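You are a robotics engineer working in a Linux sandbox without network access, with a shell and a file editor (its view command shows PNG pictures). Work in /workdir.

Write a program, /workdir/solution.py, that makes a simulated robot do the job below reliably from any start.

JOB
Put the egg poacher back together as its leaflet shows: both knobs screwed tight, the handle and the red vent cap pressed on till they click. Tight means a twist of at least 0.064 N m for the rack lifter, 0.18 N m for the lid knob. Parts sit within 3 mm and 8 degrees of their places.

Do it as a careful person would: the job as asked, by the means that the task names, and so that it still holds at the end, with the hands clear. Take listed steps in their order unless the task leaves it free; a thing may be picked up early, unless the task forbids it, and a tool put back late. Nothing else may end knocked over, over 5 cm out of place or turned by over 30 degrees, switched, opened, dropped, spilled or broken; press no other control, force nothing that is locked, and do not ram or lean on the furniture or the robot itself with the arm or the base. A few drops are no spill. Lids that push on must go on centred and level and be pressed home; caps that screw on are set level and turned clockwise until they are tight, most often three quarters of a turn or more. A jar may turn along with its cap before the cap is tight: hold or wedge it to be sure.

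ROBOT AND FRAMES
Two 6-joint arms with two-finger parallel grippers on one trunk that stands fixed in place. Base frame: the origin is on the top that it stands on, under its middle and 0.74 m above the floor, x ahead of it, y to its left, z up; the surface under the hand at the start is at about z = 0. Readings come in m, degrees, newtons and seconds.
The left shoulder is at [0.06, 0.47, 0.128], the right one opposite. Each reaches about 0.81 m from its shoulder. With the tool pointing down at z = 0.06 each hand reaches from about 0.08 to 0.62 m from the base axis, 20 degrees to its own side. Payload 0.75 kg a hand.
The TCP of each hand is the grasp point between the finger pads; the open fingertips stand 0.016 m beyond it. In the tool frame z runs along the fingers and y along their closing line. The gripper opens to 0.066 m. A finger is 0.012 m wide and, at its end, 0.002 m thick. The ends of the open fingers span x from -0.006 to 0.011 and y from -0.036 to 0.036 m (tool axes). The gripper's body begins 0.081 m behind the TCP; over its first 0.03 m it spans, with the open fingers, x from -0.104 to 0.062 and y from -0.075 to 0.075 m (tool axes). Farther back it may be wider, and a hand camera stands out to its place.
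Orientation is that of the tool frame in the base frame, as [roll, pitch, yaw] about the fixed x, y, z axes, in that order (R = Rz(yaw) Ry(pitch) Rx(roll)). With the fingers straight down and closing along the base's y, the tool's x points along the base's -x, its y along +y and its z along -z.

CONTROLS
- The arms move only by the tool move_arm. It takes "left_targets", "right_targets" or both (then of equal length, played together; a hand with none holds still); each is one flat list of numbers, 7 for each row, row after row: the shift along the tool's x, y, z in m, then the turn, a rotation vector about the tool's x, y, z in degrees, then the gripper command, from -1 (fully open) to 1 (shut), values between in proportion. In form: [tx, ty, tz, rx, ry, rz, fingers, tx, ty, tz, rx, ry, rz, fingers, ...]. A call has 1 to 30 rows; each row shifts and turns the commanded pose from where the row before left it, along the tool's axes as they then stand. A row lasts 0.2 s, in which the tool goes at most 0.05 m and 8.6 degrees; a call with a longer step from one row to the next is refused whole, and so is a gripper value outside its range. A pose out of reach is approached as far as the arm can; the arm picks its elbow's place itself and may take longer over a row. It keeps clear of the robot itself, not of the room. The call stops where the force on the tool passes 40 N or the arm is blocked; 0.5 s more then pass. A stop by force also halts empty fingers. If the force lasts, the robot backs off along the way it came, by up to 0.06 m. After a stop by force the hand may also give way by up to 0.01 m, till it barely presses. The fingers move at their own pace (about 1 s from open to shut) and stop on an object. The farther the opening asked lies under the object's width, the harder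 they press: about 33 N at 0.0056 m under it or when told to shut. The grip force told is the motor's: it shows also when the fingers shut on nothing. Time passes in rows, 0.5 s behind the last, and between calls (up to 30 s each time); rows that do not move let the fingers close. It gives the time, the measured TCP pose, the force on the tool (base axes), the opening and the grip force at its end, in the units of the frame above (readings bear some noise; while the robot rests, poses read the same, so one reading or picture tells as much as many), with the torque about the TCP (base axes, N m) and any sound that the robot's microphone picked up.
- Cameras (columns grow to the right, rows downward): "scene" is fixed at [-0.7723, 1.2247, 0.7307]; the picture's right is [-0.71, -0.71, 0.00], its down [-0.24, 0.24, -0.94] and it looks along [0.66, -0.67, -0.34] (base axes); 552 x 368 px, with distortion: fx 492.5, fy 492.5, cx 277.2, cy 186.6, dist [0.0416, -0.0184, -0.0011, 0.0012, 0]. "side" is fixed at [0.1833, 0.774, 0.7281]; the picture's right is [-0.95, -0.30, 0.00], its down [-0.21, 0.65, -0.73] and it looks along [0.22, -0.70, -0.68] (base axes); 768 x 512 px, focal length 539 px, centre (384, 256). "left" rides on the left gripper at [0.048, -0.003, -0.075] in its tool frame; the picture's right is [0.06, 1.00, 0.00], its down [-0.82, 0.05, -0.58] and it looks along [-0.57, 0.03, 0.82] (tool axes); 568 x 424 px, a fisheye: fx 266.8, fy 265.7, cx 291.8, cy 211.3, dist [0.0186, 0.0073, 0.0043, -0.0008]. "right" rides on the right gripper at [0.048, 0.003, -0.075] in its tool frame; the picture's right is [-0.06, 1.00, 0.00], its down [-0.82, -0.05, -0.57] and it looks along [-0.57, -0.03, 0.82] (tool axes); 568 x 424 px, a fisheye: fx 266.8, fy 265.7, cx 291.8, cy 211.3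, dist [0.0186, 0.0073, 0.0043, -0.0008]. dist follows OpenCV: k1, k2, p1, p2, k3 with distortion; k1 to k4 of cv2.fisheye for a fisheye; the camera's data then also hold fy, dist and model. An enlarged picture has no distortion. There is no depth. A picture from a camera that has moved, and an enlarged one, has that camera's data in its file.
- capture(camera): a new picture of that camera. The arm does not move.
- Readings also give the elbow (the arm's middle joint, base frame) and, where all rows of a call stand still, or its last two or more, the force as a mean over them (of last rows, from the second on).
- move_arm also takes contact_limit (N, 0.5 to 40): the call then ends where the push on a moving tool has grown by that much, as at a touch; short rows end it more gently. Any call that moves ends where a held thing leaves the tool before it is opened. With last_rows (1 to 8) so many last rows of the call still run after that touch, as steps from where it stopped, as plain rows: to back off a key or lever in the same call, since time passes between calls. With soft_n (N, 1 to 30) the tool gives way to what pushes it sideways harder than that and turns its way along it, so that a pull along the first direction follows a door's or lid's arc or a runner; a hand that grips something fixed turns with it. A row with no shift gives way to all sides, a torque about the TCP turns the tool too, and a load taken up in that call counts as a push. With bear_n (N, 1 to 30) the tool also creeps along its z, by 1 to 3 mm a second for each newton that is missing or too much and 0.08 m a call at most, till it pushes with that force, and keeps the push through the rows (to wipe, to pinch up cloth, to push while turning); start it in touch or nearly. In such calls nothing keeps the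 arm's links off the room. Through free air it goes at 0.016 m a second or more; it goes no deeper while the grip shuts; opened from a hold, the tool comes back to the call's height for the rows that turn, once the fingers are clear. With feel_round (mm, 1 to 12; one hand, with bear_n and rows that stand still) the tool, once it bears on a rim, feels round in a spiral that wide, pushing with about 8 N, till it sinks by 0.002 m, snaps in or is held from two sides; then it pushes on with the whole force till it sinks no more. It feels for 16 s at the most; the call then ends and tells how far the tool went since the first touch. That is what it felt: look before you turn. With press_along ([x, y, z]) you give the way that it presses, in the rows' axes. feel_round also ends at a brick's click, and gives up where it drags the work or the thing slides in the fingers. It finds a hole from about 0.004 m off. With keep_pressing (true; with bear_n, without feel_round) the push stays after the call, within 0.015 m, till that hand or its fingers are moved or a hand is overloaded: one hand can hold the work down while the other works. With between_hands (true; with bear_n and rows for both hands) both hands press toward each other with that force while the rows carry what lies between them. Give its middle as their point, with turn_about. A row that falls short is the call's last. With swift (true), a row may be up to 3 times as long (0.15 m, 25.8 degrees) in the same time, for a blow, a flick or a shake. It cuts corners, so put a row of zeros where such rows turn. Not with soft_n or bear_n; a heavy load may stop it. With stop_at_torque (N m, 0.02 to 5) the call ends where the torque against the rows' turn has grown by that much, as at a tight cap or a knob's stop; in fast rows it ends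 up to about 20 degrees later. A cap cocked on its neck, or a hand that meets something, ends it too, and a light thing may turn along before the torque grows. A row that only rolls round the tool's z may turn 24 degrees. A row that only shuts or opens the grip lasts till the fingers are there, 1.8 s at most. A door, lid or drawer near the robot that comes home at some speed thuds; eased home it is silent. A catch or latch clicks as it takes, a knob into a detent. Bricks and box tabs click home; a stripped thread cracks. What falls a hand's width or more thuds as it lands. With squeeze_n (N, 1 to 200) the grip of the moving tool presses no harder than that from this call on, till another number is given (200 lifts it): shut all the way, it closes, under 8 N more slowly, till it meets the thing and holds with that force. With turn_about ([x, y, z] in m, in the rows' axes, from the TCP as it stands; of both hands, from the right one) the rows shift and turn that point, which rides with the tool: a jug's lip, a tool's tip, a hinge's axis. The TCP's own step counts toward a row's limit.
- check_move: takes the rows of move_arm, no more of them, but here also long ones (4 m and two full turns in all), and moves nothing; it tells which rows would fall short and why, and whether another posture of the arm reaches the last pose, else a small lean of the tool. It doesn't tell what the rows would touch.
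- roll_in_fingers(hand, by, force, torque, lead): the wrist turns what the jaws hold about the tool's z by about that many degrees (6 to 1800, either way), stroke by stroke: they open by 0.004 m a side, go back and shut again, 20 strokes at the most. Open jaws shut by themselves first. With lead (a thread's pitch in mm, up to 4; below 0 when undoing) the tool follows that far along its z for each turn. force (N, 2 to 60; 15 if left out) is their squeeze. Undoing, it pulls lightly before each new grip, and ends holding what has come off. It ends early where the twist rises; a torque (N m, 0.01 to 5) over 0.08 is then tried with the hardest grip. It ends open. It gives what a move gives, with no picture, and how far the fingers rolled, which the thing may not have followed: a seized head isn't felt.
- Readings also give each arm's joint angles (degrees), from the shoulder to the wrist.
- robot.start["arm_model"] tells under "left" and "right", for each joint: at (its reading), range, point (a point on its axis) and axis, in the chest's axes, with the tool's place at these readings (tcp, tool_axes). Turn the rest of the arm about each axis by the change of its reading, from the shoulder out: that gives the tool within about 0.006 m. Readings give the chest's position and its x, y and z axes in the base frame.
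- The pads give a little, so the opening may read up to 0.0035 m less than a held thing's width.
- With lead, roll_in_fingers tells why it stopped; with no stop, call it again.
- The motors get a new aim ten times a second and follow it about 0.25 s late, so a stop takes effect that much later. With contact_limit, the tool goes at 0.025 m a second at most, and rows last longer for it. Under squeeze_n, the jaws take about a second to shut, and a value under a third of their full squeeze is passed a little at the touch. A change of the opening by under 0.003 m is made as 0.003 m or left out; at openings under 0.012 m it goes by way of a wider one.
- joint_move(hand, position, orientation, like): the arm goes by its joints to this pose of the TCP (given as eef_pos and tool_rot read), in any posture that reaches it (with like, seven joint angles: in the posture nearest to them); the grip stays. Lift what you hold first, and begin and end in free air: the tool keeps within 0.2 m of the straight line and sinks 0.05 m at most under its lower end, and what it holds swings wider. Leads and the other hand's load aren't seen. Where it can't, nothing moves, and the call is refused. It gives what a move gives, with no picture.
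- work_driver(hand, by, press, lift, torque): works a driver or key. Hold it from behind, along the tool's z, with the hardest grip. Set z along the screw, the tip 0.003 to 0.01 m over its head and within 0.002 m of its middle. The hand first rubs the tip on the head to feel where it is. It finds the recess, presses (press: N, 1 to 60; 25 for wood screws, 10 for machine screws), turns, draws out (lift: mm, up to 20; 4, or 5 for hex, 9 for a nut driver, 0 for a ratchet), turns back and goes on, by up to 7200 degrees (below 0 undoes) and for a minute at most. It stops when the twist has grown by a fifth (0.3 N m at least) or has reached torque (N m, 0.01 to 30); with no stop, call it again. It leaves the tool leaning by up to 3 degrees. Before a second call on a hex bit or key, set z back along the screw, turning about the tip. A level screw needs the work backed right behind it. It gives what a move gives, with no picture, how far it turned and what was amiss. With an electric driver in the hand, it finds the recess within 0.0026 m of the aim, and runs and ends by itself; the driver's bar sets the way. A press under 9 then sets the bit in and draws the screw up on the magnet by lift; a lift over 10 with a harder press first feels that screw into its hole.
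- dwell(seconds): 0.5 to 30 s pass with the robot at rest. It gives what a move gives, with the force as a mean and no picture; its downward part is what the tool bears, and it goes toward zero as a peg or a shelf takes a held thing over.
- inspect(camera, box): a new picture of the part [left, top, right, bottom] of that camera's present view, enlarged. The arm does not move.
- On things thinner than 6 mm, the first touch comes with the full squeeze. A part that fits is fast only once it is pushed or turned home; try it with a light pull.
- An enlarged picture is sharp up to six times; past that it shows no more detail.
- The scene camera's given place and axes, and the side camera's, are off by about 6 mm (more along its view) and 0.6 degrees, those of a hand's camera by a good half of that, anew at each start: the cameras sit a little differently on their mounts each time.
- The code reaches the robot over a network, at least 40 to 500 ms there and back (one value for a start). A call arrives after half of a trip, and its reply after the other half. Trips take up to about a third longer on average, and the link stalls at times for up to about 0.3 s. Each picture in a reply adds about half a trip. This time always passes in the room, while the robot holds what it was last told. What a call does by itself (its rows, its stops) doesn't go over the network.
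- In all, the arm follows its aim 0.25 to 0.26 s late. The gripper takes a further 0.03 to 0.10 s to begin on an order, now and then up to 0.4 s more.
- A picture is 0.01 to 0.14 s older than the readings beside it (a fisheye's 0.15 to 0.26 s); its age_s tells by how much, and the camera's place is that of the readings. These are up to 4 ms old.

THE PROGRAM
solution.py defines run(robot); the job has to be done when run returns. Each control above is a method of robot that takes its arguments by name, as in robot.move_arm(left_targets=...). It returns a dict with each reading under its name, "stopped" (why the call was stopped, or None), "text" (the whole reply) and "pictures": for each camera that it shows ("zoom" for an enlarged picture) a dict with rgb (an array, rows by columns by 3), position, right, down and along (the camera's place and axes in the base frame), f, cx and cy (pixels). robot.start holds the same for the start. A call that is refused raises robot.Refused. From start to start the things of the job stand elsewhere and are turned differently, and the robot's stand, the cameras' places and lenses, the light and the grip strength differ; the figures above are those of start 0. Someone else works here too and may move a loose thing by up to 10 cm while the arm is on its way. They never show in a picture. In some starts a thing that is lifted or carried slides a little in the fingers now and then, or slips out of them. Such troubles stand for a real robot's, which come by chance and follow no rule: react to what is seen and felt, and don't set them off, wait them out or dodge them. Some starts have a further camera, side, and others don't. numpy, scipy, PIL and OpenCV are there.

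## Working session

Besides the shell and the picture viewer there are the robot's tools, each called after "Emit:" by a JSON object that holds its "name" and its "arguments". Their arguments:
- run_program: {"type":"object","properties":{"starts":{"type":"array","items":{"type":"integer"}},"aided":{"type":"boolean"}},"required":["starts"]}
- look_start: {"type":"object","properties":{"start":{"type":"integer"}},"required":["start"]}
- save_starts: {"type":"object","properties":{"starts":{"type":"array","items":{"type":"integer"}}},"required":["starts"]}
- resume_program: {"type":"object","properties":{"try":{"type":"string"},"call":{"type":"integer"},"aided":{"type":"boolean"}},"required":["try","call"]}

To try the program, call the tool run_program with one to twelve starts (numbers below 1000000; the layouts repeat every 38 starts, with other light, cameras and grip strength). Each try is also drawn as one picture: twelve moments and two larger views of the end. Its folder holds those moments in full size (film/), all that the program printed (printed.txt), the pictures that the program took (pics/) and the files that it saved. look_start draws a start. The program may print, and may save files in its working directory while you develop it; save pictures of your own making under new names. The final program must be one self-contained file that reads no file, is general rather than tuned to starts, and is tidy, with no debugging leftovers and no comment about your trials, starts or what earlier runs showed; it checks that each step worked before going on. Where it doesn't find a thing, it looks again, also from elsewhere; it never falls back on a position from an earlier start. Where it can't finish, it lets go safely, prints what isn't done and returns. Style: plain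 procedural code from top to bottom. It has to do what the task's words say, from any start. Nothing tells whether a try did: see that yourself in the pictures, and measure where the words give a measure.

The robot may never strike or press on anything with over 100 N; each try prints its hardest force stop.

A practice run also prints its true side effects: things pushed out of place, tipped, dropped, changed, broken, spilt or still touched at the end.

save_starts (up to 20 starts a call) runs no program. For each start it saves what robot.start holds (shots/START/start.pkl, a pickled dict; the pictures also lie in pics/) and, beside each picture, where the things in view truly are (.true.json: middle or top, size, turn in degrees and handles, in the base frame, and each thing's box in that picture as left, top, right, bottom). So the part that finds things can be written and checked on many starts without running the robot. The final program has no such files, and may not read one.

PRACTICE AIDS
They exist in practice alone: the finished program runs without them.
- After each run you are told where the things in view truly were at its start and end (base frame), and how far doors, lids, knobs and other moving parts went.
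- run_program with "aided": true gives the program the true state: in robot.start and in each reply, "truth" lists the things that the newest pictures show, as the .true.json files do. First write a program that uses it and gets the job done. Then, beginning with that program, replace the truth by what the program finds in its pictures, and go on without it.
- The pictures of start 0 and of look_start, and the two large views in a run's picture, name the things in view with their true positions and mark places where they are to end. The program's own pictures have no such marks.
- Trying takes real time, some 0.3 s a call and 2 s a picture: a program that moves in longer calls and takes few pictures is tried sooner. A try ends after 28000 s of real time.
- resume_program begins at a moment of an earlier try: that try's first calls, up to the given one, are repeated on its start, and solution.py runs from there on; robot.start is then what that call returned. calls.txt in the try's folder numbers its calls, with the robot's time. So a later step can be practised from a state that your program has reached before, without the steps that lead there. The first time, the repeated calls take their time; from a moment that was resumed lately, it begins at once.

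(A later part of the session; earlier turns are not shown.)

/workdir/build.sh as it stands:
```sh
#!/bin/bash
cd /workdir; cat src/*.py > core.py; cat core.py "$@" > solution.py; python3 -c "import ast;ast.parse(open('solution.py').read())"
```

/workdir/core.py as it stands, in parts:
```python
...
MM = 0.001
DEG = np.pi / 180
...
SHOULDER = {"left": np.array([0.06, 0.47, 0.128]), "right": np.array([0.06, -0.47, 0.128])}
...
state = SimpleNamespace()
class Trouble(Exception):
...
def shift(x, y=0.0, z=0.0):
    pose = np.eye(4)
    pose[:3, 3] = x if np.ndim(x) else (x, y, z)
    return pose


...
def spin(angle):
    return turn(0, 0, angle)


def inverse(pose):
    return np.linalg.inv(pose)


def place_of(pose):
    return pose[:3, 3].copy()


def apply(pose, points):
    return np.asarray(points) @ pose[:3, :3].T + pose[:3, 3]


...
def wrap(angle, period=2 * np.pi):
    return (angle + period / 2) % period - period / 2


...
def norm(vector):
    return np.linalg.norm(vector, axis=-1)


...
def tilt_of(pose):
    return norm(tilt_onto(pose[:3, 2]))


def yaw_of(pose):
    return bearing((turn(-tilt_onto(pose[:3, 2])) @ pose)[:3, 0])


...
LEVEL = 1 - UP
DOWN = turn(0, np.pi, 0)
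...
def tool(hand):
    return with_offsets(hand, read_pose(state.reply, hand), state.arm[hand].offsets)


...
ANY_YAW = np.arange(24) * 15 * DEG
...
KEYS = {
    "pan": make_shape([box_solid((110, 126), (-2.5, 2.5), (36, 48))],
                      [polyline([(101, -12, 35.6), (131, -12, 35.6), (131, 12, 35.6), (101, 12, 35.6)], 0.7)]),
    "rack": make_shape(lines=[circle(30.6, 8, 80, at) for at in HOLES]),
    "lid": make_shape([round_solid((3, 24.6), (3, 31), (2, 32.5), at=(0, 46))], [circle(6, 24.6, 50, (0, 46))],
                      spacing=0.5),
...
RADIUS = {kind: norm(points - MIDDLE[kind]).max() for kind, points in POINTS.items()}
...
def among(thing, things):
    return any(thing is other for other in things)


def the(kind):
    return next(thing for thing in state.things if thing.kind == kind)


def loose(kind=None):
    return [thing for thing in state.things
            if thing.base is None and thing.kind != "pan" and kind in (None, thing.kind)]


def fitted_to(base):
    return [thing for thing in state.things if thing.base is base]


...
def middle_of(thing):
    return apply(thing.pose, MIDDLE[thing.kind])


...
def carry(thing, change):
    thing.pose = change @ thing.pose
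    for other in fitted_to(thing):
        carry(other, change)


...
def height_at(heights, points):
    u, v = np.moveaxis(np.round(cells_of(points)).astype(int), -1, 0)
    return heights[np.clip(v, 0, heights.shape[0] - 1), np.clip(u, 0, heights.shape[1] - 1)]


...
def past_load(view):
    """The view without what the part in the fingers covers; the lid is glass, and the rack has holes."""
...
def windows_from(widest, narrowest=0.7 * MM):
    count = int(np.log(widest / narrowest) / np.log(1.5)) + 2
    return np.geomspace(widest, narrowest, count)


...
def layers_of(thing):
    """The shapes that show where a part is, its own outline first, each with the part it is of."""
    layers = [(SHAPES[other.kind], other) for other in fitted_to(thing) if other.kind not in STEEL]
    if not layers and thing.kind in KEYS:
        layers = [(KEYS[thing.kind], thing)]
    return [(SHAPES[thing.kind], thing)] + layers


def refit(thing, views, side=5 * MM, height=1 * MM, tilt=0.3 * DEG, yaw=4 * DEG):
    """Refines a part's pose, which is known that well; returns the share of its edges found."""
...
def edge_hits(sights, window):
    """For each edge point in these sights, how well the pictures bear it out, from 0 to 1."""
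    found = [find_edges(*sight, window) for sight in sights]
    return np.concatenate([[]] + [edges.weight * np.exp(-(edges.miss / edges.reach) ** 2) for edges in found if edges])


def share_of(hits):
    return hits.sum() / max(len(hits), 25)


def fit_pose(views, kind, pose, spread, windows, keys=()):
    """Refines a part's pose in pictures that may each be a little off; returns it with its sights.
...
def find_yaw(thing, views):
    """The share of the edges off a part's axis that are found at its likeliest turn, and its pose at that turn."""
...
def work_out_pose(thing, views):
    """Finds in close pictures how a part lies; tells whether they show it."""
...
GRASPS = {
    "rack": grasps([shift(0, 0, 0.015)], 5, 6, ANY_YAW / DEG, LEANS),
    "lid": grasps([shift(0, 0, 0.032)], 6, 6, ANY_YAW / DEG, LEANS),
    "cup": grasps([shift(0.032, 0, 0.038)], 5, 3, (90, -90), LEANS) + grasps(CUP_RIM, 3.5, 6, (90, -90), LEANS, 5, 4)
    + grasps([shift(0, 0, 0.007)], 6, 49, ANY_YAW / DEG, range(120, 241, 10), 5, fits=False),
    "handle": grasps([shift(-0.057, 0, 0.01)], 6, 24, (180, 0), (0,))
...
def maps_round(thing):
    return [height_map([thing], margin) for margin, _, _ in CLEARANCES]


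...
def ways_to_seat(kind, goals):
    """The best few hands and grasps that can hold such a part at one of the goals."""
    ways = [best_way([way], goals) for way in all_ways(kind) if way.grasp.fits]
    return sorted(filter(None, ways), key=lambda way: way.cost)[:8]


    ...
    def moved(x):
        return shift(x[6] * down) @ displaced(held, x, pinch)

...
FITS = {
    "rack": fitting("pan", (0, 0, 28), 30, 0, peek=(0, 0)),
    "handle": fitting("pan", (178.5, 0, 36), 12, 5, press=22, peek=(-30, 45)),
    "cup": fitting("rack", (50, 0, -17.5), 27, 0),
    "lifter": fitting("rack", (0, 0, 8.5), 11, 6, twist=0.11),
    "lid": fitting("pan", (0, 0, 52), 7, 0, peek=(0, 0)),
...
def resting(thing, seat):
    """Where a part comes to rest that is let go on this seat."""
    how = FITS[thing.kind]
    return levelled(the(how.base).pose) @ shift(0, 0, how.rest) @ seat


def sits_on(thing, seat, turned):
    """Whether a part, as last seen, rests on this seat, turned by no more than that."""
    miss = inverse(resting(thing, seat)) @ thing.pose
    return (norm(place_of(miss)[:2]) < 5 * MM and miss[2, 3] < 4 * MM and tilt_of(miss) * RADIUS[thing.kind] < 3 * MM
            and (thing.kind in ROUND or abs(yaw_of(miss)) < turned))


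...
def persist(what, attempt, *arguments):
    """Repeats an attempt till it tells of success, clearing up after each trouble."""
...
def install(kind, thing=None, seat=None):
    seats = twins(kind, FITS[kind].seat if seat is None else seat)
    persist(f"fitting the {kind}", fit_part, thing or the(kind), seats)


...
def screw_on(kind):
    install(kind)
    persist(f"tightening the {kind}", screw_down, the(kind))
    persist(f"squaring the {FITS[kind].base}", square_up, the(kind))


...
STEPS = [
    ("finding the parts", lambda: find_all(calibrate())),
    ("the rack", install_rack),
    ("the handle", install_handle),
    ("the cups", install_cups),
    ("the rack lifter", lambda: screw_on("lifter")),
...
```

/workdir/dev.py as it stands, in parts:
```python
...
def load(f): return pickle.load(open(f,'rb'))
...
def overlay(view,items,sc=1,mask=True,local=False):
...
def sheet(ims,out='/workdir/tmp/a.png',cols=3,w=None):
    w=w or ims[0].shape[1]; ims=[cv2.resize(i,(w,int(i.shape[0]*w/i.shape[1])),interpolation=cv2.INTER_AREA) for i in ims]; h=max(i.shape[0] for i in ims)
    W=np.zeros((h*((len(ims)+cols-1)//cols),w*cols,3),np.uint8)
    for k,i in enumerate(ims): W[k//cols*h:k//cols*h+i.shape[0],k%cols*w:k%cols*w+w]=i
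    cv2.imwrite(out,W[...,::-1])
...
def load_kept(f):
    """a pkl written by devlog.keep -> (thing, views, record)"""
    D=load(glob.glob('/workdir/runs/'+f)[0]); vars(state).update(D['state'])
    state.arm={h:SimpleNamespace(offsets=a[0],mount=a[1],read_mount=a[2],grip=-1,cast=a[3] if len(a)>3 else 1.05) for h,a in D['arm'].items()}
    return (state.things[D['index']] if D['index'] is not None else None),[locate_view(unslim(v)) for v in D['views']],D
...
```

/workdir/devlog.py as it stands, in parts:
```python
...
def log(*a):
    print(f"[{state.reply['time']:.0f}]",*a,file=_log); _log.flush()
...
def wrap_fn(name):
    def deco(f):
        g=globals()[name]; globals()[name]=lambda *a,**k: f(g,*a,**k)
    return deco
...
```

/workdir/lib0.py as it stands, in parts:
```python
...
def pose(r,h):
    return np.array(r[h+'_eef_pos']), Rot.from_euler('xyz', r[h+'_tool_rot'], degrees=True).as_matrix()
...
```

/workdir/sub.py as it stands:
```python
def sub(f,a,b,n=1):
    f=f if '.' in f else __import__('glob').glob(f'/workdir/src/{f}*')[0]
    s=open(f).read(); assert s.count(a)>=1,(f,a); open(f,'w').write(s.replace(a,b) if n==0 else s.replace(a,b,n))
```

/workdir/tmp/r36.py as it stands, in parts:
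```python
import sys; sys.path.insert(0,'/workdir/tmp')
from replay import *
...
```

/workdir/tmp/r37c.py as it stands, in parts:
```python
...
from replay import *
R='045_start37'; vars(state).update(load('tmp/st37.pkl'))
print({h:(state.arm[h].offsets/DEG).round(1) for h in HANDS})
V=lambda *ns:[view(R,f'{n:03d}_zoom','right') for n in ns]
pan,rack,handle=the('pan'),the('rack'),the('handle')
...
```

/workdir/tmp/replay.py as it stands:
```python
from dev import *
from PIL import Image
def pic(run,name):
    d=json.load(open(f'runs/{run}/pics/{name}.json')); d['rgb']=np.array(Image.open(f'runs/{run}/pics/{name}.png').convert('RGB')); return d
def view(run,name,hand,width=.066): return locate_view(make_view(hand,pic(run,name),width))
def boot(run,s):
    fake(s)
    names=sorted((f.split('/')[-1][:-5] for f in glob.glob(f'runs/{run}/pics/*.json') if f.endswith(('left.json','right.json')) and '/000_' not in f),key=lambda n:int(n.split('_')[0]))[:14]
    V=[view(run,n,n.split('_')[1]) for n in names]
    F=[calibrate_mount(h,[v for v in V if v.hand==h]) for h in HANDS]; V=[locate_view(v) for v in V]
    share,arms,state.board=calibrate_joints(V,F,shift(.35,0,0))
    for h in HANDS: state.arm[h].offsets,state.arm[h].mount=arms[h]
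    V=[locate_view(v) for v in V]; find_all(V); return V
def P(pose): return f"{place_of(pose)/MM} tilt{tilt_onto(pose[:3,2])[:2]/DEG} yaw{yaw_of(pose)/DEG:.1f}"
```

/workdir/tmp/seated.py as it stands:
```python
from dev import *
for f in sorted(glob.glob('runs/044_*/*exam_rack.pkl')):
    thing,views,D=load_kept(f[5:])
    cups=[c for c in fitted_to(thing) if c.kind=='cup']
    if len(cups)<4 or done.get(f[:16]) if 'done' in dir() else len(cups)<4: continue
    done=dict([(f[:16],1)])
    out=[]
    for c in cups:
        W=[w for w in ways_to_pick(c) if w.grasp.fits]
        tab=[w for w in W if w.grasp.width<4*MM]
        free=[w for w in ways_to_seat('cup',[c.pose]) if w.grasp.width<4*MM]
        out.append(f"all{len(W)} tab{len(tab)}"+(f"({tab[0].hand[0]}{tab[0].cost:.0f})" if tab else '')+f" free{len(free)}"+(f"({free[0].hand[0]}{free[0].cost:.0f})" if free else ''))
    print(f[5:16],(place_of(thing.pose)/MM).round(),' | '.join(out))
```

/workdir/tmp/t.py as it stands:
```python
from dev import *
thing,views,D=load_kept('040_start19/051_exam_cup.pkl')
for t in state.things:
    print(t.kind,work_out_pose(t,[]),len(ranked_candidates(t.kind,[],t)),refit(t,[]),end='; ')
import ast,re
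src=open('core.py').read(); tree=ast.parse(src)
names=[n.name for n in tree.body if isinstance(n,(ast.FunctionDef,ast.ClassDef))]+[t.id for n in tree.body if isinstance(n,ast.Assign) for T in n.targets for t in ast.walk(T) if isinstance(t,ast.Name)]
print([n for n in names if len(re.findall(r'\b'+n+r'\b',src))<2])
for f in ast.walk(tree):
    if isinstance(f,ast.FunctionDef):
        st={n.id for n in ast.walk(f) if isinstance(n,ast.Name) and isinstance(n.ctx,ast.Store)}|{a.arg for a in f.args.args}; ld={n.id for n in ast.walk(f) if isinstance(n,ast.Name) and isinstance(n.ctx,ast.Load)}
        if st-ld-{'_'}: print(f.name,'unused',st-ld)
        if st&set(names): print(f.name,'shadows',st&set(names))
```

```bash
cd /workdir && cat > tmp/r37d.py <<'EOF'
import sys; sys.path.insert(0,'/workdir/tmp')
from replay import *
R='045_start37'; vars(state).update(load('tmp/st37.pkl'))
V=lambda n,w=.066:view(R,f'{n:03d}_zoom','right',w)
pan,rack,handle=the('pan'),the('rack'),the('handle')
pan.pose=shift(.3736,-.0214,.0132)@spin(-91*DEG)
rack.pose=shift(.3736,-.0214,.041)@spin(-.4*DEG); rack.base=pan
handle.pose=pan.pose@FITS['handle'].seat; handle.base=pan
cup=min(loose('cup'),key=lambda cup: norm(middle_of(cup)-SHOULDER['right']))
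v=V(296,.006); best=None
for g in GRASPS['cup']:
    if g.width==6*MM and tilt_of(v.tool@inverse(g.pose))<20*DEG and abs(wrap(yaw_of(v.tool@inverse(g.pose))+45*DEG))<25*DEG:
        cup.pose=v.tool@inverse(g.pose); cup.base=None
        p,s=fit_pose([v],'cup',cup.pose,(2*MM,1*MM,3*DEG,3*DEG),windows_from(6*MM),[(KEYS['cup'],np.eye(4))])
        sh=share_of(edge_hits(s,.8*MM))
        if not best or sh>best[0]: best=(sh,p,g)
print(best[0],P(best[1])); state.load=cup; state.in_hand=inverse(v.tool)@best[1]; cup.pose=best[1]
lay=lambda t:[(s,o.pose) for s,o in layers_of(t)]
ims=[overlay(v,lay(cup)+lay(rack))]
w=past_load(V(288,.006)); ims.append(overlay(w,lay(rack)))
print(refit(rack,[w],side=3*MM,height=1.5*MM,yaw=2*DEG),P(rack.pose)); ims.append(overlay(w,lay(rack)+lay(pan)[:1]))
print('seat',P(rack.pose@spin(-45*DEG)@FITS['cup'].seat))
sheet(ims,w=640)
EOF
./py tmp/r37d.py; grep -h -A1 "refit rack" runs/044_*/log.txt | grep -B1 "refit cup" | grep "refit rack" | awk '{print $5,$6,$7,$8}' | tr -d '[]' | awk '{d=sqrt($2*$2+$3*$3); printf "%s:%.1f ",$1,d}'
```

```text
0.8670927908025107 [409.47 -54.53  56.28] tilt[0.59 0.14] yaw-44.7
0.7580645161290323 [373.36 -22.08  41.59] tilt[ 0.07 -0.08] yaw-0.2
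seat [408.61 -57.54  24.1 ] tilt[ 0.07 -0.08] yaw-45.2
0.64:1.1 0.95:2.3 0.82:0.2 0.85:0.7 0.54:1.5 0.81:1.5 0.81:0.4 0.82:1.2 0.50:0.9 0.82:2.5 0.65:0.3 0.68:0.5 0.53:0.3 0.82:1.0 0.77:0.4 0.83:0.5 0.60:1.2 0.88:2.3 0.84:0.9 0.85:2.3 0.66:0.9 0.78:0.4 0.84:0.4 0.88:0.4 0.68:0.6 0.70:0.6 0.62:0.1 0.64:0.8 0.63:1.3 0.82:1.4 0.80:0.8 0.89:3.1 0.55:0.8 0.72:4.3 0.74:1.2 0.80:1.4 0.63:1.0 0.73:0.6 0.81:0.2 0.83:2.5 
```

View /workdir/tmp/a.png

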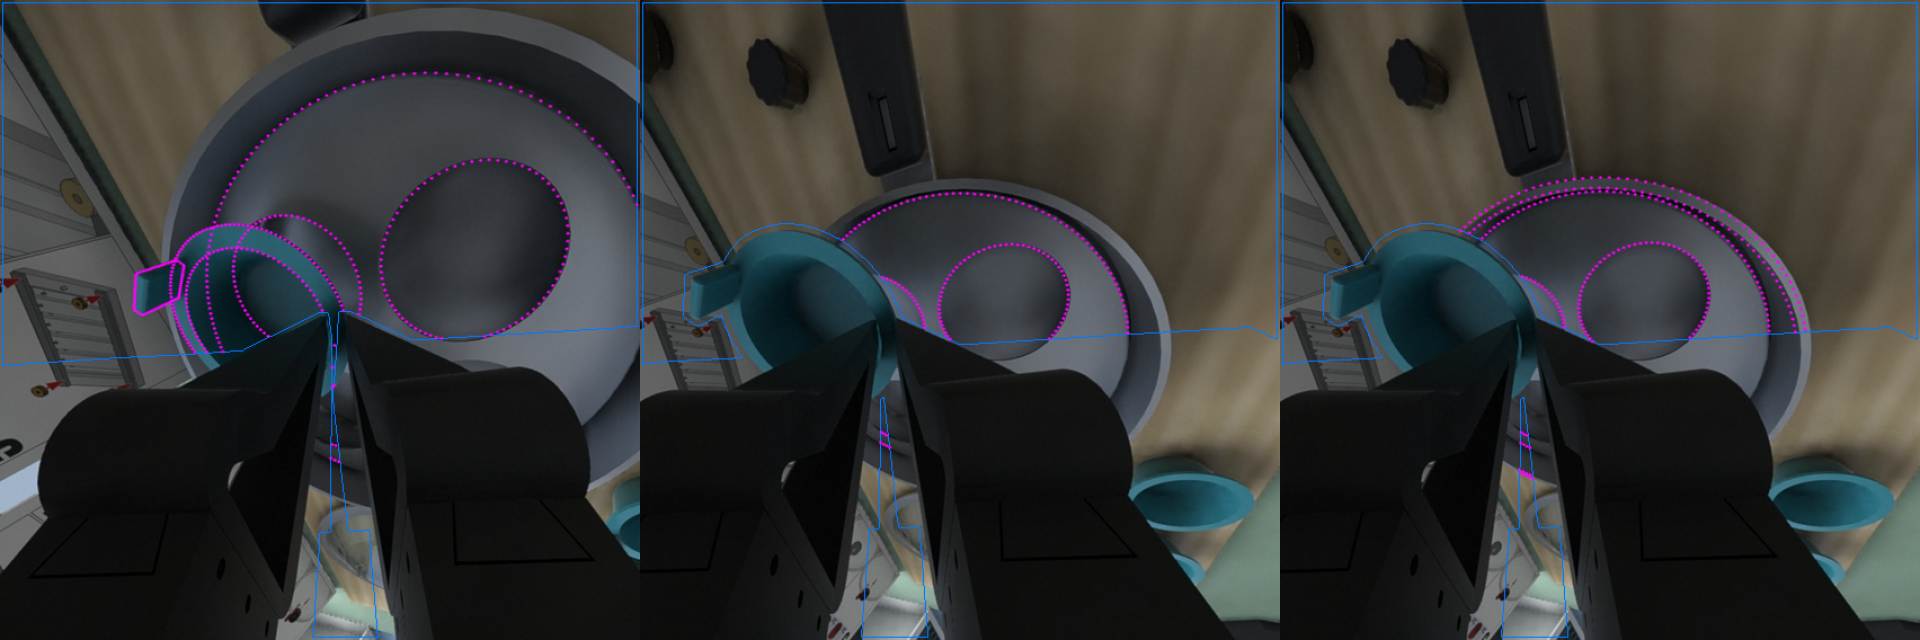

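```bash
cd /workdir && ./py - <<'EOF'
from sub import sub
sub('50','''# From roomy to tight: how far the hand keeps from other things, how much wider than the part it opens, the cost.
CLEARANCES = ((6 * MM, 0.014, 0), (2 * MM, 0.014, 5), (0, 0.008, 15))


@cache
def hand_points(width):
    """Points on the underside of the gripper with its fingers this wide open."""''','''# From roomy to tight: how far the hand keeps from other things, how much wider than the part it opens,
# how far the fingers' slanted backs may nudge a thing aside, and the cost.
CLEARANCES = ((6 * MM, 0.014, 0, 0), (2 * MM, 0.014, 0, 5), (0, 0.008, 0, 15), (0, 0.008, 5 * MM, 40))


@cache
def hand_points(width, graze=0.0):
    """Points on the underside of the gripper with its fingers this wide open, their backs thinner by graze."""''')
sub('50','np.linspace(0, 2 + 0.47 * back, 3)','np.linspace(0, 2 + max(0.47 * back - graze / MM, 0), 3)')
sub('50','for margin, _, _ in CLEARANCES]','for margin, *_ in CLEARANCES]')
sub('50','for heights, (_, slack, cost) in zip','for heights, (_, slack, graze, cost) in zip')
sub('50','hand_points(gap)), heights)','hand_points(gap, graze)), heights)')
sub('70','''    """Whether a part, as last seen, rests on this seat, turned by no more than that."""
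    miss = inverse(resting(thing, seat)) @ thing.pose
    return (norm(place_of(miss)[:2]) < 5 * MM and miss[2, 3] < 4 * MM and tilt_of(miss) * RADIUS[thing.kind] < 3 * MM
''','''    """Whether a part, as last seen, rests on this seat, turned by no more than that.

    A cup that is level and that low can only be in its hole.
    """
    miss = inverse(resting(thing, seat)) @ thing.pose
    aside = 0.012 if thing.kind == "cup" else 5 * MM
    return (norm(place_of(miss)[:2]) < aside and miss[2, 3] < 4 * MM and tilt_of(miss) * RADIUS[thing.kind] < 3 * MM
''')
sub('70','sits_on(thing, seat, 6 * DEG) for seat','sits_on(thing, seat, 5 * DEG) for seat')
sub('70','''    """Repeats an attempt till it tells of success, clearing up after each trouble."""''','''    """Repeats an attempt till it has a result, and returns that; clears up after each trouble."""''')
sub('70','''            if attempt(*arguments):
                return
''','''            if result := attempt(*arguments):
                return result
''')
sub('50','''    """Finds out from two sides how a part lies; seeks it if it is not where it was."""''','''    """Finds out from two sides how a part lies, seeking it if it is not where it was; returns the views."""''')
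sub('50','''        if work_out_pose(thing, views):
            return True
''','''        if work_out_pose(thing, views):
            return views
''')
sub('70','''def install_cups():
    """The cups nearest to the right arm go into the holes farthest from the left one."""
    seats = [spin(yaw) @ FITS["cup"].seat for yaw in ANY_YAW[3::6]]
    seats.sort(key=lambda seat: -norm(place_of(the("rack").pose @ seat) - SHOULDER["left"]))
    for seat in seats:
        install("cup", min(loose("cup"), key=lambda cup: norm(middle_of(cup) - SHOULDER["right"])), seat)


def check(kind, hand):
    persist(f"looking at the {kind}", examine, the(kind), hand)
''','''CUP_SEATS = [spin(yaw) @ FITS["cup"].seat for yaw in ANY_YAW[3::6]]


def check(kind, hand):
    return persist(f"looking at the {kind}", examine, the(kind), hand)


def install_cups():
    """The cups nearest to the right arm go into the holes farthest from the left one."""
    for seat in sorted(CUP_SEATS, key=lambda seat: -norm(place_of(the("rack").pose @ seat) - SHOULDER["left"])):
        install("cup", min(loose("cup"), key=lambda cup: norm(middle_of(cup) - SHOULDER["right"])), seat)


def turned_cups():
    """The cups in the rack whose tabs do not point outward, each with its seat."""
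    views, turned = check("rack", "right"), []
    for cup in [thing for thing in state.things if thing.kind == "cup"]:
        seat = min(CUP_SEATS, key=lambda seat: norm(place_of(resting(cup, seat)) - place_of(cup.pose)))
        if abs(yaw_of(inverse(resting(cup, seat)) @ find_yaw(cup, views)[1])) > 4.5 * DEG:
            turned.append((cup, seat))
    return turned


def install_lifter():
    """Screws the lifter on; cups that have crept round in their holes meanwhile are set in anew."""
    screw_on("lifter")
    for cup, seat in turned_cups():
        cup.base = None
        install("cup", cup, seat)
''')
sub('70','("the rack lifter", lambda: screw_on("lifter")),','("the rack lifter", install_lifter),')
EOF
./build.sh && ./py tmp/seated.py; cat tmp/drops.py | head -40; ls runs/044_start45/cp_*; grep CHECKPOINT runs/044_start45/log.txt runs/044_start55/log.txt
```

```text
044_start38 [376. -30.  42.] all4 tab4(r40) free4(r0) | all15 tab15(r16) free8(r1) | all3 tab3(l41) free3(l1) | all19 tab19(l15) free8(r1)
044_start40 [377. -28.  43.] all4 tab4(r40) free4(r0) | all16 tab16(r16) free8(r1) | all3 tab3(l16) free3(l1) | all19 tab19(r15) free8(r1)
044_start42 [378. -30.  41.] all4 tab4(r40) free4(r0) | all15 tab15(r16) free8(r1) | all3 tab3(l17) free3(l1) | all19 tab19(r15) free8(r1)
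044_start45 [354.  -7.  41.] all2 tab2(r40) free4(r0) | all16 tab16(r41) free8(r1) | all6 tab6(l40) free5(l1) | all19 tab19(l40) free8(l1)
044_start48 [373. -29.  41.] all5 tab5(r40) free4(r0) | all16 tab16(r41) free8(r1) | all3 tab3(l41) free3(l2) | all19 tab19(l15) free8(r1)
044_start52 [376. -23.  41.] all16 tab16(r16) free8(r1) | all0 tab0 free4(r0) | all3 tab3(l40) free3(l1) | all18 tab18(r15) free8(r1)
044_start55 [371. -24.  42.] all16 tab16(r40) free8(r1) | all4 tab4(r40) free4(r0) | all3 tab3(l40) free3(l1) | all19 tab19(r40) free8(r1)
044_start59 [368. -26.  41.] all16 tab16(r16) free8(r1) | all5 tab5(r40) free4(r0) | all3 tab3(l15) free3(l1) | all19 tab19(r40) free8(r1)
044_start62 [386. -38.  43.] all4 tab4(r15) free4(r0) | all0 tab0 free8(r1) | all3 tab3(l41) free3(l2) | all18 tab18(r40) free8(r0)
044_start64 [365. -17.  42.] all16 tab16(r41) free8(r1) | all4 tab4(r40) free4(r0) | all4 tab4(l40) free4(l1) | all19 tab19(l15) free8(r1)

# development only: open the fingers once on the way, for the kinds in DROP
DROP=dict(rack=1,handle=1,cup=4,lifter=1,lid=1,cap=1,guard=1,knob=1)
_rng=None; _dropped=[]
@wrap_fn('offer')
def _(g,hand,base,seat):
    global _rng
    thing=state.load
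    if _rng is None: _rng=np.random.default_rng(int(abs(state.robot.start['left_eef_pos'][0])*1e5))
    if DROP.get(thing.kind) and not among(thing,_dropped):
        _dropped.append(thing); DROP[thing.kind]-=1
        a=tool(hand); b=shift(0,0,FITS[thing.kind].entry+0.03)@levelled(base.pose)@seat@inverse(state.in_hand)
        t=min(_rng.uniform(0,1.35),1); p=polar(hand,a)+t*(polar(hand,b)-polar(hand,a)); p[2]=max(p[2],a[2,3]-SHOULDER[hand][2]+0.05)
        travel(hand,from_polar(hand,p)); log('DROP',thing.kind,f't={t:.2f}',P(tool(hand)@state.in_hand))
        state.load=None; set_fingers(hand,state.grasp.width+0.008); state.load=thing; set_fingers(hand,0)
    g(hand,base,seat)
@wrap_fn('persist')
def _(g,what,*a):
    try: g(what,*a)
    except Trouble as t:
        log('GAVE UP',t)
        if a[0] is fit_part:
            th=a[1]; th.base=the(FITS[th.kind].base); th.pose=th.base.pose@a[2][0]
            if th.kind in('rack','lid','lifter','knob'): raise
        else: raise
FAR=0.6
runs/044_start45/cp_1.pkl
runs/044_start45/cp_2.pkl
runs/044_start45/cp_3.pkl
runs/044_start45/cp_4.pkl
runs/044_start45/cp_5.pkl
runs/044_start45/cp_6.pkl
runs/044_start45/cp_7.pkl
runs/044_start45/cp_8.pkl
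runs/044_start45/cp_9.pkl
runs/044_start45/log.txt:[111] CHECKPOINT 1 call 44
runs/044_start45/log.txt:[205] CHECKPOINT 2 call 112
runs/044_start45/log.txt:[357] CHECKPOINT 3 call 217
runs/044_start45/log.txt:[683] CHECKPOINT 4 call 459
runs/044_start45/log.txt:[1001] CHECKPOINT 5 call 651
runs/044_start45/log.txt:[1081] CHECKPOINT 6 call 707
runs/044_start45/log.txt:[1162] CHECKPOINT 7 call 764
runs/044_start45/log.txt:[1245] CHECKPOINT 8 call 830
runs/044_start45/log.txt:[1501] CHECKPOINT 9 call 996
runs/044_start55/log.txt:[96] CHECKPOINT 1 call 44
runs/044_start55/log.txt:[172] CHECKPOINT 2 call 116
runs/044_start55/log.txt:[294] CHECKPOINT 3 call 226
runs/044_start55/log.txt:[629] CHECKPOINT 4 call 513
runs/044_start55/log.txt:[908] CHECKPOINT 5 call 722
runs/044_start55/log.txt:[984] CHECKPOINT 6 call 794
runs/044_start55/log.txt:[1048] CHECKPOINT 7 call 853
runs/044_start55/log.txt:[1110] CHECKPOINT 8 call 917
runs/044_start55/log.txt:[1271] CHECKPOINT 9 call 1046Traceback (most recent call last):
  File "<stdin>", line 38, in <module>
  File "/workdir/sub.py", line 3, in sub
    s=open(f).read(); assert s.count(a)>=1,(f,a); open(f,'w').write(s.replace(a,b) if n==0 else s.replace(a,b,n))
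                             ^^^^^^^^^^^^^
AssertionError: ('/workdir/src/50_plan.py', '    """Finds out from two sides how a part lies; seeks it if it is not where it was."""')
```

```bash
cd /workdir && ./py - <<'EOF'
from sub import sub
sub('60','''    """Finds out from two sides how a part lies; seeks it if it is not where it was."""''','''    """Finds out from two sides how a part lies, seeking it if it is not where it was; returns the views."""''')
sub('60','''        if work_out_pose(thing, views):
            return True
''','''        if work_out_pose(thing, views):
            return views
''')
sub('70','''def install_cups():
    """The cups nearest to the right arm go into the holes farthest from the left one."""
    seats = [spin(yaw) @ FITS["cup"].seat for yaw in ANY_YAW[3::6]]
    seats.sort(key=lambda seat: -norm(place_of(the("rack").pose @ seat) - SHOULDER["left"]))
    for seat in seats:
        install("cup", min(loose("cup"), key=lambda cup: norm(middle_of(cup) - SHOULDER["right"])), seat)


def check(kind, hand):
    persist(f"looking at the {kind}", examine, the(kind), hand)
''','''CUP_SEATS = [spin(yaw) @ FITS["cup"].seat for yaw in ANY_YAW[3::6]]


def check(kind, hand):
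    return persist(f"looking at the {kind}", examine, the(kind), hand)


def install_cups():
    """The cups nearest to the right arm go into the holes farthest from the left one."""
    for seat in sorted(CUP_SEATS, key=lambda seat: -norm(place_of(the("rack").pose @ seat) - SHOULDER["left"])):
        install("cup", min(loose("cup"), key=lambda cup: norm(middle_of(cup) - SHOULDER["right"])), seat)


def turned_cups():
    """The cups in the rack whose tabs do not point outward, each with its seat."""
    views, turned = check("rack", "right"), []
    for cup in [thing for thing in state.things if thing.kind == "cup"]:
        seat = min(CUP_SEATS, key=lambda seat: norm(place_of(resting(cup, seat)) - place_of(cup.pose)))
        if abs(yaw_of(inverse(resting(cup, seat)) @ find_yaw(cup, views)[1])) > 4.5 * DEG:
            turned.append((cup, seat))
    return turned


def install_lifter():
    """Screws the lifter on; cups that have crept round in their holes meanwhile are set in anew."""
    screw_on("lifter")
    for cup, seat in turned_cups():
        cup.base = None
        install("cup", cup, seat)
''')
sub('70','("the rack lifter", lambda: screw_on("lifter")),','("the rack lifter", install_lifter),')
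EOF
./build.sh; cat > tmp/seated2.py <<'EOF'
from dev import *
for run in ('044_start52','044_start62'):
    for f in sorted(glob.glob(f'runs/{run}/*exam_rack.pkl')):
        thing,views,D=load_kept(f[5:]); cups=[c for c in fitted_to(thing) if c.kind=='cup']
        if len(cups)==4: break
    c=cups[1]; print('cup in pan',place_of(inverse(the('pan').pose)@c.pose)/MM, norm(place_of(inverse(the('pan').pose)@c.pose)[:2])/MM)
    H=maps_round(c)[3]
    for w in ways_to_seat('cup',[c.pose]):
        if w.grasp.width>4*MM: continue
        pts=hand_points(.011,5*MM); p=apply(c.pose@w.grasp.pose,pts); bad=p[:,2]<=height_at(H,p)-1.5*MM
        print(w.hand,round(w.cost,1),round(tilt_of(c.pose@w.grasp.pose@DOWN)/DEG),[( (a/MM).round(1).tolist(), round(float(norm(apply(inverse(the('pan').pose),b)[:2])/MM)), round(float((h-b[2])/MM))) for a,b,h in zip(pts[bad],p[bad],height_at(H,p[bad]))][:3])
EOF
./py tmp/seated2.py
```

```text
cup in pan [37.31 40.28 11.4 ] 54.90940468461247
right 0.4 0 [([10.2, -7.5, 10.0], 94, 7)]
right 0.5 10 [([9.0, -7.5, 16.0], 94, 14), ([10.2, -7.5, 10.0], 94, 9), ([5.6, -8.1, 4.0], 95, 2)]
right 2.0 20 [([9.0, -7.5, 16.0], 94, 15), ([10.2, -7.5, 10.0], 94, 10), ([5.6, -6.8, 4.0], 93, 3)]
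right 4.5 30 [([-3.6, -7.5, 10.0], 94, 4), ([10.2, -7.5, 10.0], 94, 11), ([5.6, -8.1, 4.0], 95, 3)]
cup in pan [ 36.59 -40.66  12.16] 54.69884701822473
right 1.3 1 [([2.2, 7.5, 16.0], 94, 13), ([5.6, 7.5, 16.0], 94, 13), ([9.0, 7.5, 16.0], 94, 13)]
right 1.4 1 [([5.6, -7.5, 16.0], 94, 13), ([1.0, -7.5, 10.0], 94, 7), ([5.6, -7.5, 10.0], 94, 7)]
right 2.0 10 [([2.2, 7.5, 16.0], 94, 12), ([1.0, 7.5, 10.0], 94, 6), ([5.6, 7.5, 10.0], 94, 7)]
right 2.1 10 [([-1.2, -7.5, 16.0], 94, 12), ([2.2, -7.5, 16.0], 94, 13), ([5.6, -7.5, 16.0], 94, 13)]
right 2.5 10 [([-1.2, 7.5, 16.0], 94, 14), ([2.2, 7.5, 16.0], 94, 13), ([5.6, 7.5, 16.0], 94, 12)]
right 2.7 10 [([2.2, -7.5, 16.0], 94, 13), ([5.6, -6.5, 16.0], 93, 12), ([5.6, -7.5, 16.0], 94, 12)]
right 3.8 20 [([2.2, -7.5, 16.0], 94, 12), ([5.6, -7.5, 16.0], 94, 13), ([9.0, -7.5, 16.0], 94, 14)]
right 3.8 20 [([-1.2, 6.5, 16.0], 93, 14), ([-1.2, 7.5, 16.0], 94, 14), ([2.2, 7.5, 16.0], 94, 13)]
```

```bash
cd /workdir && ./py - <<'EOF'
from sub import sub
sub('50','(0, 0.008, 5 * MM, 40))','(0, 0.006, 5 * MM, 40))')
sub('70','''def is_seen_on(hand, thing, seat):''','''def note_fitted(thing, seat):
    """Notes a part as fitted. It has little play on its seat; if it is seen farther off, the pan has moved."""
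    miss = (place_of(thing.pose) - place_of(resting(thing, seat))) * LEVEL
    carry(the("pan"), shift(miss * (1 - PLAY / max(norm(miss), PLAY))))
    thing.base = the(FITS[thing.kind].base)


def is_seen_on(hand, thing, seat):''')
sub('70','''PAN_REACH = 0.548 ''','''PLAY = 1.5 * MM                 # how far a fitted part may sit off its seat's axis
PAN_REACH = 0.548 ''')
sub('70','''        if any(sits_on(thing, seat, 5 * DEG) for seat in seats):
            thing.base = base
            return True
''','''        for seat in seats:
            if sits_on(thing, seat, 5 * DEG):
                note_fitted(thing, seat)
                return True
''')
sub('70','''            return False
    thing.base = base
    return True
''','''            return False
    note_fitted(thing, seat)
    return True
''')
EOF
cat > tmp/reseat.py <<'EOF'

# development only: every cup counts as turned once
_once=[]
@wrap_fn('sits_on')
def _(g,thing,seat,turned):
    r=g(thing,seat,turned); log('   sits_on',r,P(inverse(resting(thing,seat))@thing.pose))
    if thing.kind=='cup' and not among(thing,_once): _once.append(thing); return False
    return r
def _again():
    log('turned',len(turned_cups()))
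    for cup in [t for t in state.things if t.kind=='cup']:
        seat=min(CUP_SEATS,key=lambda seat: norm(place_of(resting(cup,seat))-place_of(cup.pose)))
        cup.base=None; install('cup',cup,seat)
    log('turned',len(turned_cups()))
STEPS[5]=('again',_again)
EOF
grep "CHECKPOINT 5" runs/044_start{45,52,62}/log.txt; (cat tmp/reseat.py; echo "RESUME=('044_start45',5,6)") > tmp/t.py; ./build.sh devlog.py tmp/t.py
```

```text
runs/044_start45/log.txt:[1001] CHECKPOINT 5 call 651
runs/044_start52/log.txt:[940] CHECKPOINT 5 call 633
runs/044_start62/log.txt:[827] CHECKPOINT 5 call 621
```

Emit:
{"name": "resume_program", "arguments": {"try": "044_start45", "call": 651, "aided": true}}

```text
start 45: the program ran to its end; ended at 1426 s after 311 calls; force stops 0; side effects: none; picture: runs/057_start45/film.png
truly, at the start (base frame, m): poacher pan middle [0.405, -0.001, 0.041], turned -90.0 degrees; poacher rack middle [0.275, -0.25, 0.022], turned -90.0 degrees; poaching cup middle [0.15, 0.346, 0.022], turned 11.0 degrees; poaching cup middle [0.235, 0.213, 0.034], turned -125.0 degrees; poaching cup middle [0.235, 0.111, 0.034], turned -65.0 degrees; poaching cup middle [0.122, -0.028, 0.022], turned -25.0 degrees; poacher lid middle [0.41, 0.25, 0.032], turned -90.0 degrees; finger guard middle [0.109, 0.148, 0.004], turned 57.0 degrees; rack lifter middle [0.416, -0.158, 0.024], turned -136.0 degrees; lid knob middle [0.49, -0.13, 0.027], turned -90.0 degrees; vent cap middle [0.271, 0.384, 0.02], turned -3.0 degrees; poacher handle middle [0.472, -0.25, 0.021], turned -44.0 degrees; poacher board middle [0.35, 0.015, 0.006], turned -90.0 degrees; egg poacher leaflet middle [0.644, 0.235, 0.133], turned -90.0 degrees; grease filter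 leaflet middle [0.644, -0.205, 0.133], turned -90.0 degrees
truly, at the end (base frame, m): poacher pan middle [0.36, -0.017, 0.041], turned -89.0 degrees; poacher rack middle [0.358, -0.002, 0.05], turned -92.0 degrees; poaching cup middle [0.323, 0.036, 0.047], turned 43.0 degrees; poaching cup middle [0.395, 0.034, 0.047], turned -48.0 degrees; poaching cup middle [0.322, -0.035, 0.047], turned 131.0 degrees; poaching cup middle [0.391, -0.039, 0.047], turned -138.0 degrees; poacher lid middle [0.41, 0.25, 0.032], turned -90.0 degrees; finger guard middle [0.109, 0.148, 0.004], turned 57.0 degrees; rack lifter middle [0.358, -0.002, 0.061], turned -111.0 degrees; lid knob middle [0.49, -0.13, 0.027], turned -90.0 degrees; vent cap middle [0.271, 0.384, 0.02], turned -3.0 degrees; poacher handle middle [0.362, -0.18, 0.057], turned -90.0 degrees; egg poacher leaflet middle [0.644, 0.235, 0.133], turned -90.0 degrees; grease filter leaflet middle [0.644, -0.205, 0.133], turned -90.0 degrees; poacher board middle [0.35, 0.015, 0.006], turned -90.0 degrees
The egg poacher is put together.
```

```bash
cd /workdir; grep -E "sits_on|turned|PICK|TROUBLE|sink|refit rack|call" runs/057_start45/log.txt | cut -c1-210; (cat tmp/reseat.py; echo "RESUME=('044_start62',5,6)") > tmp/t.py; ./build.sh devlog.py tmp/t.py
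```

```text
[1015] turned 1
[1046]    sits_on True [1.6 1.2 1.2] tilt[-0.1  0. ] yaw-3.6
[1046] PICK cup left cost 16.3 w0.003 [297.6  59.7  73.9] tilt[ 0.1 -0.1] yaw-138.5v => [298.3  57.9  72.6] tilt[-0. -0.] yaw-134.9v
[1071]   sink True [-0.4  0.4 -0.7] 51:5 42:5 31:5 20:5 10:5 4:5 3:6 1:6
[1084] #10 refit rack 0.81 [-1.8 -0.2 -0.6] -> [357.1   2.2  40.6] tilt[ 0.  -0.1] yaw178.6
[1094]   sink True [ 1.9  0.1 -1. ] 19:4 8:5 3:1 1:2
[1108]   sink False [ 1.1  1.1 -2. ] 23:5 11:4 5:4 2:9 2:9 2:12 2:13 2:18
[1116] #12 refit rack 0.63 [-1.9  3.7  1.5] -> [355.2   5.9  42.1] tilt[ 0.3 -0.3] yaw178.2
[1116]    sits_on True [1.4 0.5 0.6] tilt[-0.1 -0.4] yaw-2.4
[1143]    sits_on True [-1.   1.1  1.1] tilt[ 0.1 -0. ] yaw-0.7
[1143] PICK cup left cost 16.2 w0.003 [416.4  59.8  73.6] tilt[0.1 0. ] yaw-47.5v => [417.5  60.1  72.6] tilt[ 0.  -0.1] yaw-46.7v
[1165]   sink True [ 1.2  0.6 -0.5] 30:4 22:4 10:4 2:3 1:3 1:1
[1181] #21 refit rack 0.58 [-1.8 -1.4  0.1] -> [353.6   5.1  41.1] tilt[-0.  -0.1] yaw178.3
[1188]   sink True [ 2.1  1.2 -0.9] 22:5 14:5 1:4
[1208]   sink True [-0.2  1.1 -1.2] 19:4 6:3 6:3 5:0 3:4 1:10 1:2 1:6 1:7 1:12
[1216] #23 refit rack 0.70 [0.  0.3 0.5] -> [353.7   5.3  41.6] tilt[ 0.1 -0. ] yaw178.5
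[1216]    sits_on True [-0.1  0.7  0.5] tilt[-0.1  0.1] yaw0.0
[1243]    sits_on True [2.7 0.8 1. ] tilt[0.1 0.1] yaw-0.3
[1243] PICK cup right cost 41.2 w0.003 [291.7 -50.6  73. ] tilt[-0.  -0.1] yaw133.5v => [292.7 -48.2  71.2] tilt[-0.3 -1. ] yaw133.8v
[1267]   sink True [0.6 0.5 2.1] 46:3 38:5 30:4 20:6 10:5 5:3 2:6 1:5 -2:4
[1280] #32 refit rack 0.78 [-2.3 -1.3  0.2] -> [352.6   4.6  40.7] tilt[-0. -1.] yaw178.5
[1291]   sink True [-1.1  0.7  0.7] 18:5 9:5 5:5 2:3 -1:5
[1303]   sink True [-0.7  0.  -0.4] 20:5 10:5 5:5 3:6 2:7 0:12
[1312] #34 refit rack 0.72 [-0.8 -0.8  0.2] -> [351.8   3.7  40.9] tilt[ 0.3 -0.8] yaw179.0
[1312]    sits_on True [0.  0.9 0.5] tilt[0.5 0.2] yaw-1.9
[1337]    sits_on True [0.6 1.1 1.1] tilt[ 0.1 -0.1] yaw-1.0
[1337] PICK cup right cost 40.8 w0.003 [411.6 -55.7  74.9] tilt[ 6.8 -7.5] yaw42.9v => [410.9 -55.7  73.8] tilt[ 6.9 -7.2] yaw43.9v
[1357]   sink True [-0.5  0.5 -0.6] 38:5 29:6 18:6 8:6 4:4 1:4
[1370] #43 refit rack 0.85 [-1.6 -0.4 -1.2] -> [351.4   1.9  40.7] tilt[ 0.2 -0.5] yaw178.1
[1378]   sink True [-0.1  1.2 -0.3] 21:6 10:6 5:5 0:5
[1395]   sink False [-1.2 -0.7 -1.2] 21:3 12:4 5:5 4:5 1:14 1:7 1:6 1:11 1:11 1:13 1:20
[1405] #45 refit rack 0.71 [0.2 0.8 0.3] -> [351.5   2.8  41. ] tilt[ 0.3 -0.7] yaw178.0
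[1405]    sits_on True [ 0.4 -1.1  1.2] tilt[ 0.6 -0.4] yaw1.0
[1418] turned 0
[1422] CHECKPOINT 6 call 960
```

Emit:
{"name": "resume_program", "arguments": {"try": "044_start62", "call": 621, "aided": true}}

```text
start 62: the program ran to its end; ended at 1953 s after 841 calls; force stops 0; side effects: none; picture: runs/058_start62/film.png
truly, at the start (base frame, m): poacher pan middle [0.405, -0.051, 0.041], turned -90.0 degrees; poacher rack middle [0.304, -0.374, 0.022], turned -133.0 degrees; poaching cup middle [0.207, 0.302, 0.034], turned 103.0 degrees; poaching cup middle [0.287, 0.424, 0.028], turned -152.0 degrees; poaching cup middle [0.235, 0.061, 0.034], turned -65.0 degrees; poaching cup middle [0.235, -0.041, 0.034], turned -100.0 degrees; poacher lid middle [0.41, 0.2, 0.032], turned -90.0 degrees; finger guard middle [0.108, -0.087, 0.004], turned 114.0 degrees; rack lifter middle [0.265, -0.16, 0.024], turned -90.0 degrees; lid knob middle [0.49, -0.18, 0.027], turned -90.0 degrees; vent cap middle [0.38, 0.346, 0.02], turned -25.0 degrees; poacher handle middle [0.48, -0.311, 0.021], turned -90.0 degrees; poacher board middle [0.35, -0.035, 0.006], turned -90.0 degrees; egg poacher leaflet middle [0.644, 0.185, 0.133], turned -90.0 degrees; grease filter leaflet middle [0.644, -0.255, 0.133], turned -90.0 degrees
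truly, at the end (base frame, m): poacher pan middle [0.382, -0.065, 0.041], turned -82.0 degrees; poacher rack middle [0.38, -0.051, 0.05], turned -75.0 degrees; poaching cup middle [0.406, -0.006, 0.047], turned -33.0 degrees; poaching cup middle [0.27, -0.199, 0.034], turned 60.0 degrees; poaching cup middle [0.353, -0.096, 0.047], turned 150.0 degrees; poaching cup middle [0.425, -0.078, 0.047], turned -119.0 degrees; poacher lid middle [0.41, 0.2, 0.032], turned -90.0 degrees; finger guard middle [0.108, -0.087, 0.004], turned 114.0 degrees; rack lifter middle [0.38, -0.051, 0.061], turned -89.0 degrees; lid knob middle [0.49, -0.18, 0.027], turned -90.0 degrees; vent cap middle [0.38, 0.346, 0.02], turned -25.0 degrees; poacher handle middle [0.406, -0.226, 0.057], turned -82.0 degrees; grease filter leaflet middle [0.644, -0.255, 0.133], turned -90.0 degrees; egg poacher leaflet middle [0.644, 0.185, 0.133], turned -90.0 degrees; poacher board middle [0.35, -0.035, 0.006], turned -90.0 degrees
fitting the cup: the cup did not go onto the rack
fitting the cup: the cup did not go onto the rack
fitting the cup: the cup did not go onto the rack
fitting the cup: the cup did not go onto the rack
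fitting the cup: the cup did not go onto the rack
Stopped: fitting the cup could not be done. Not done: again.
```

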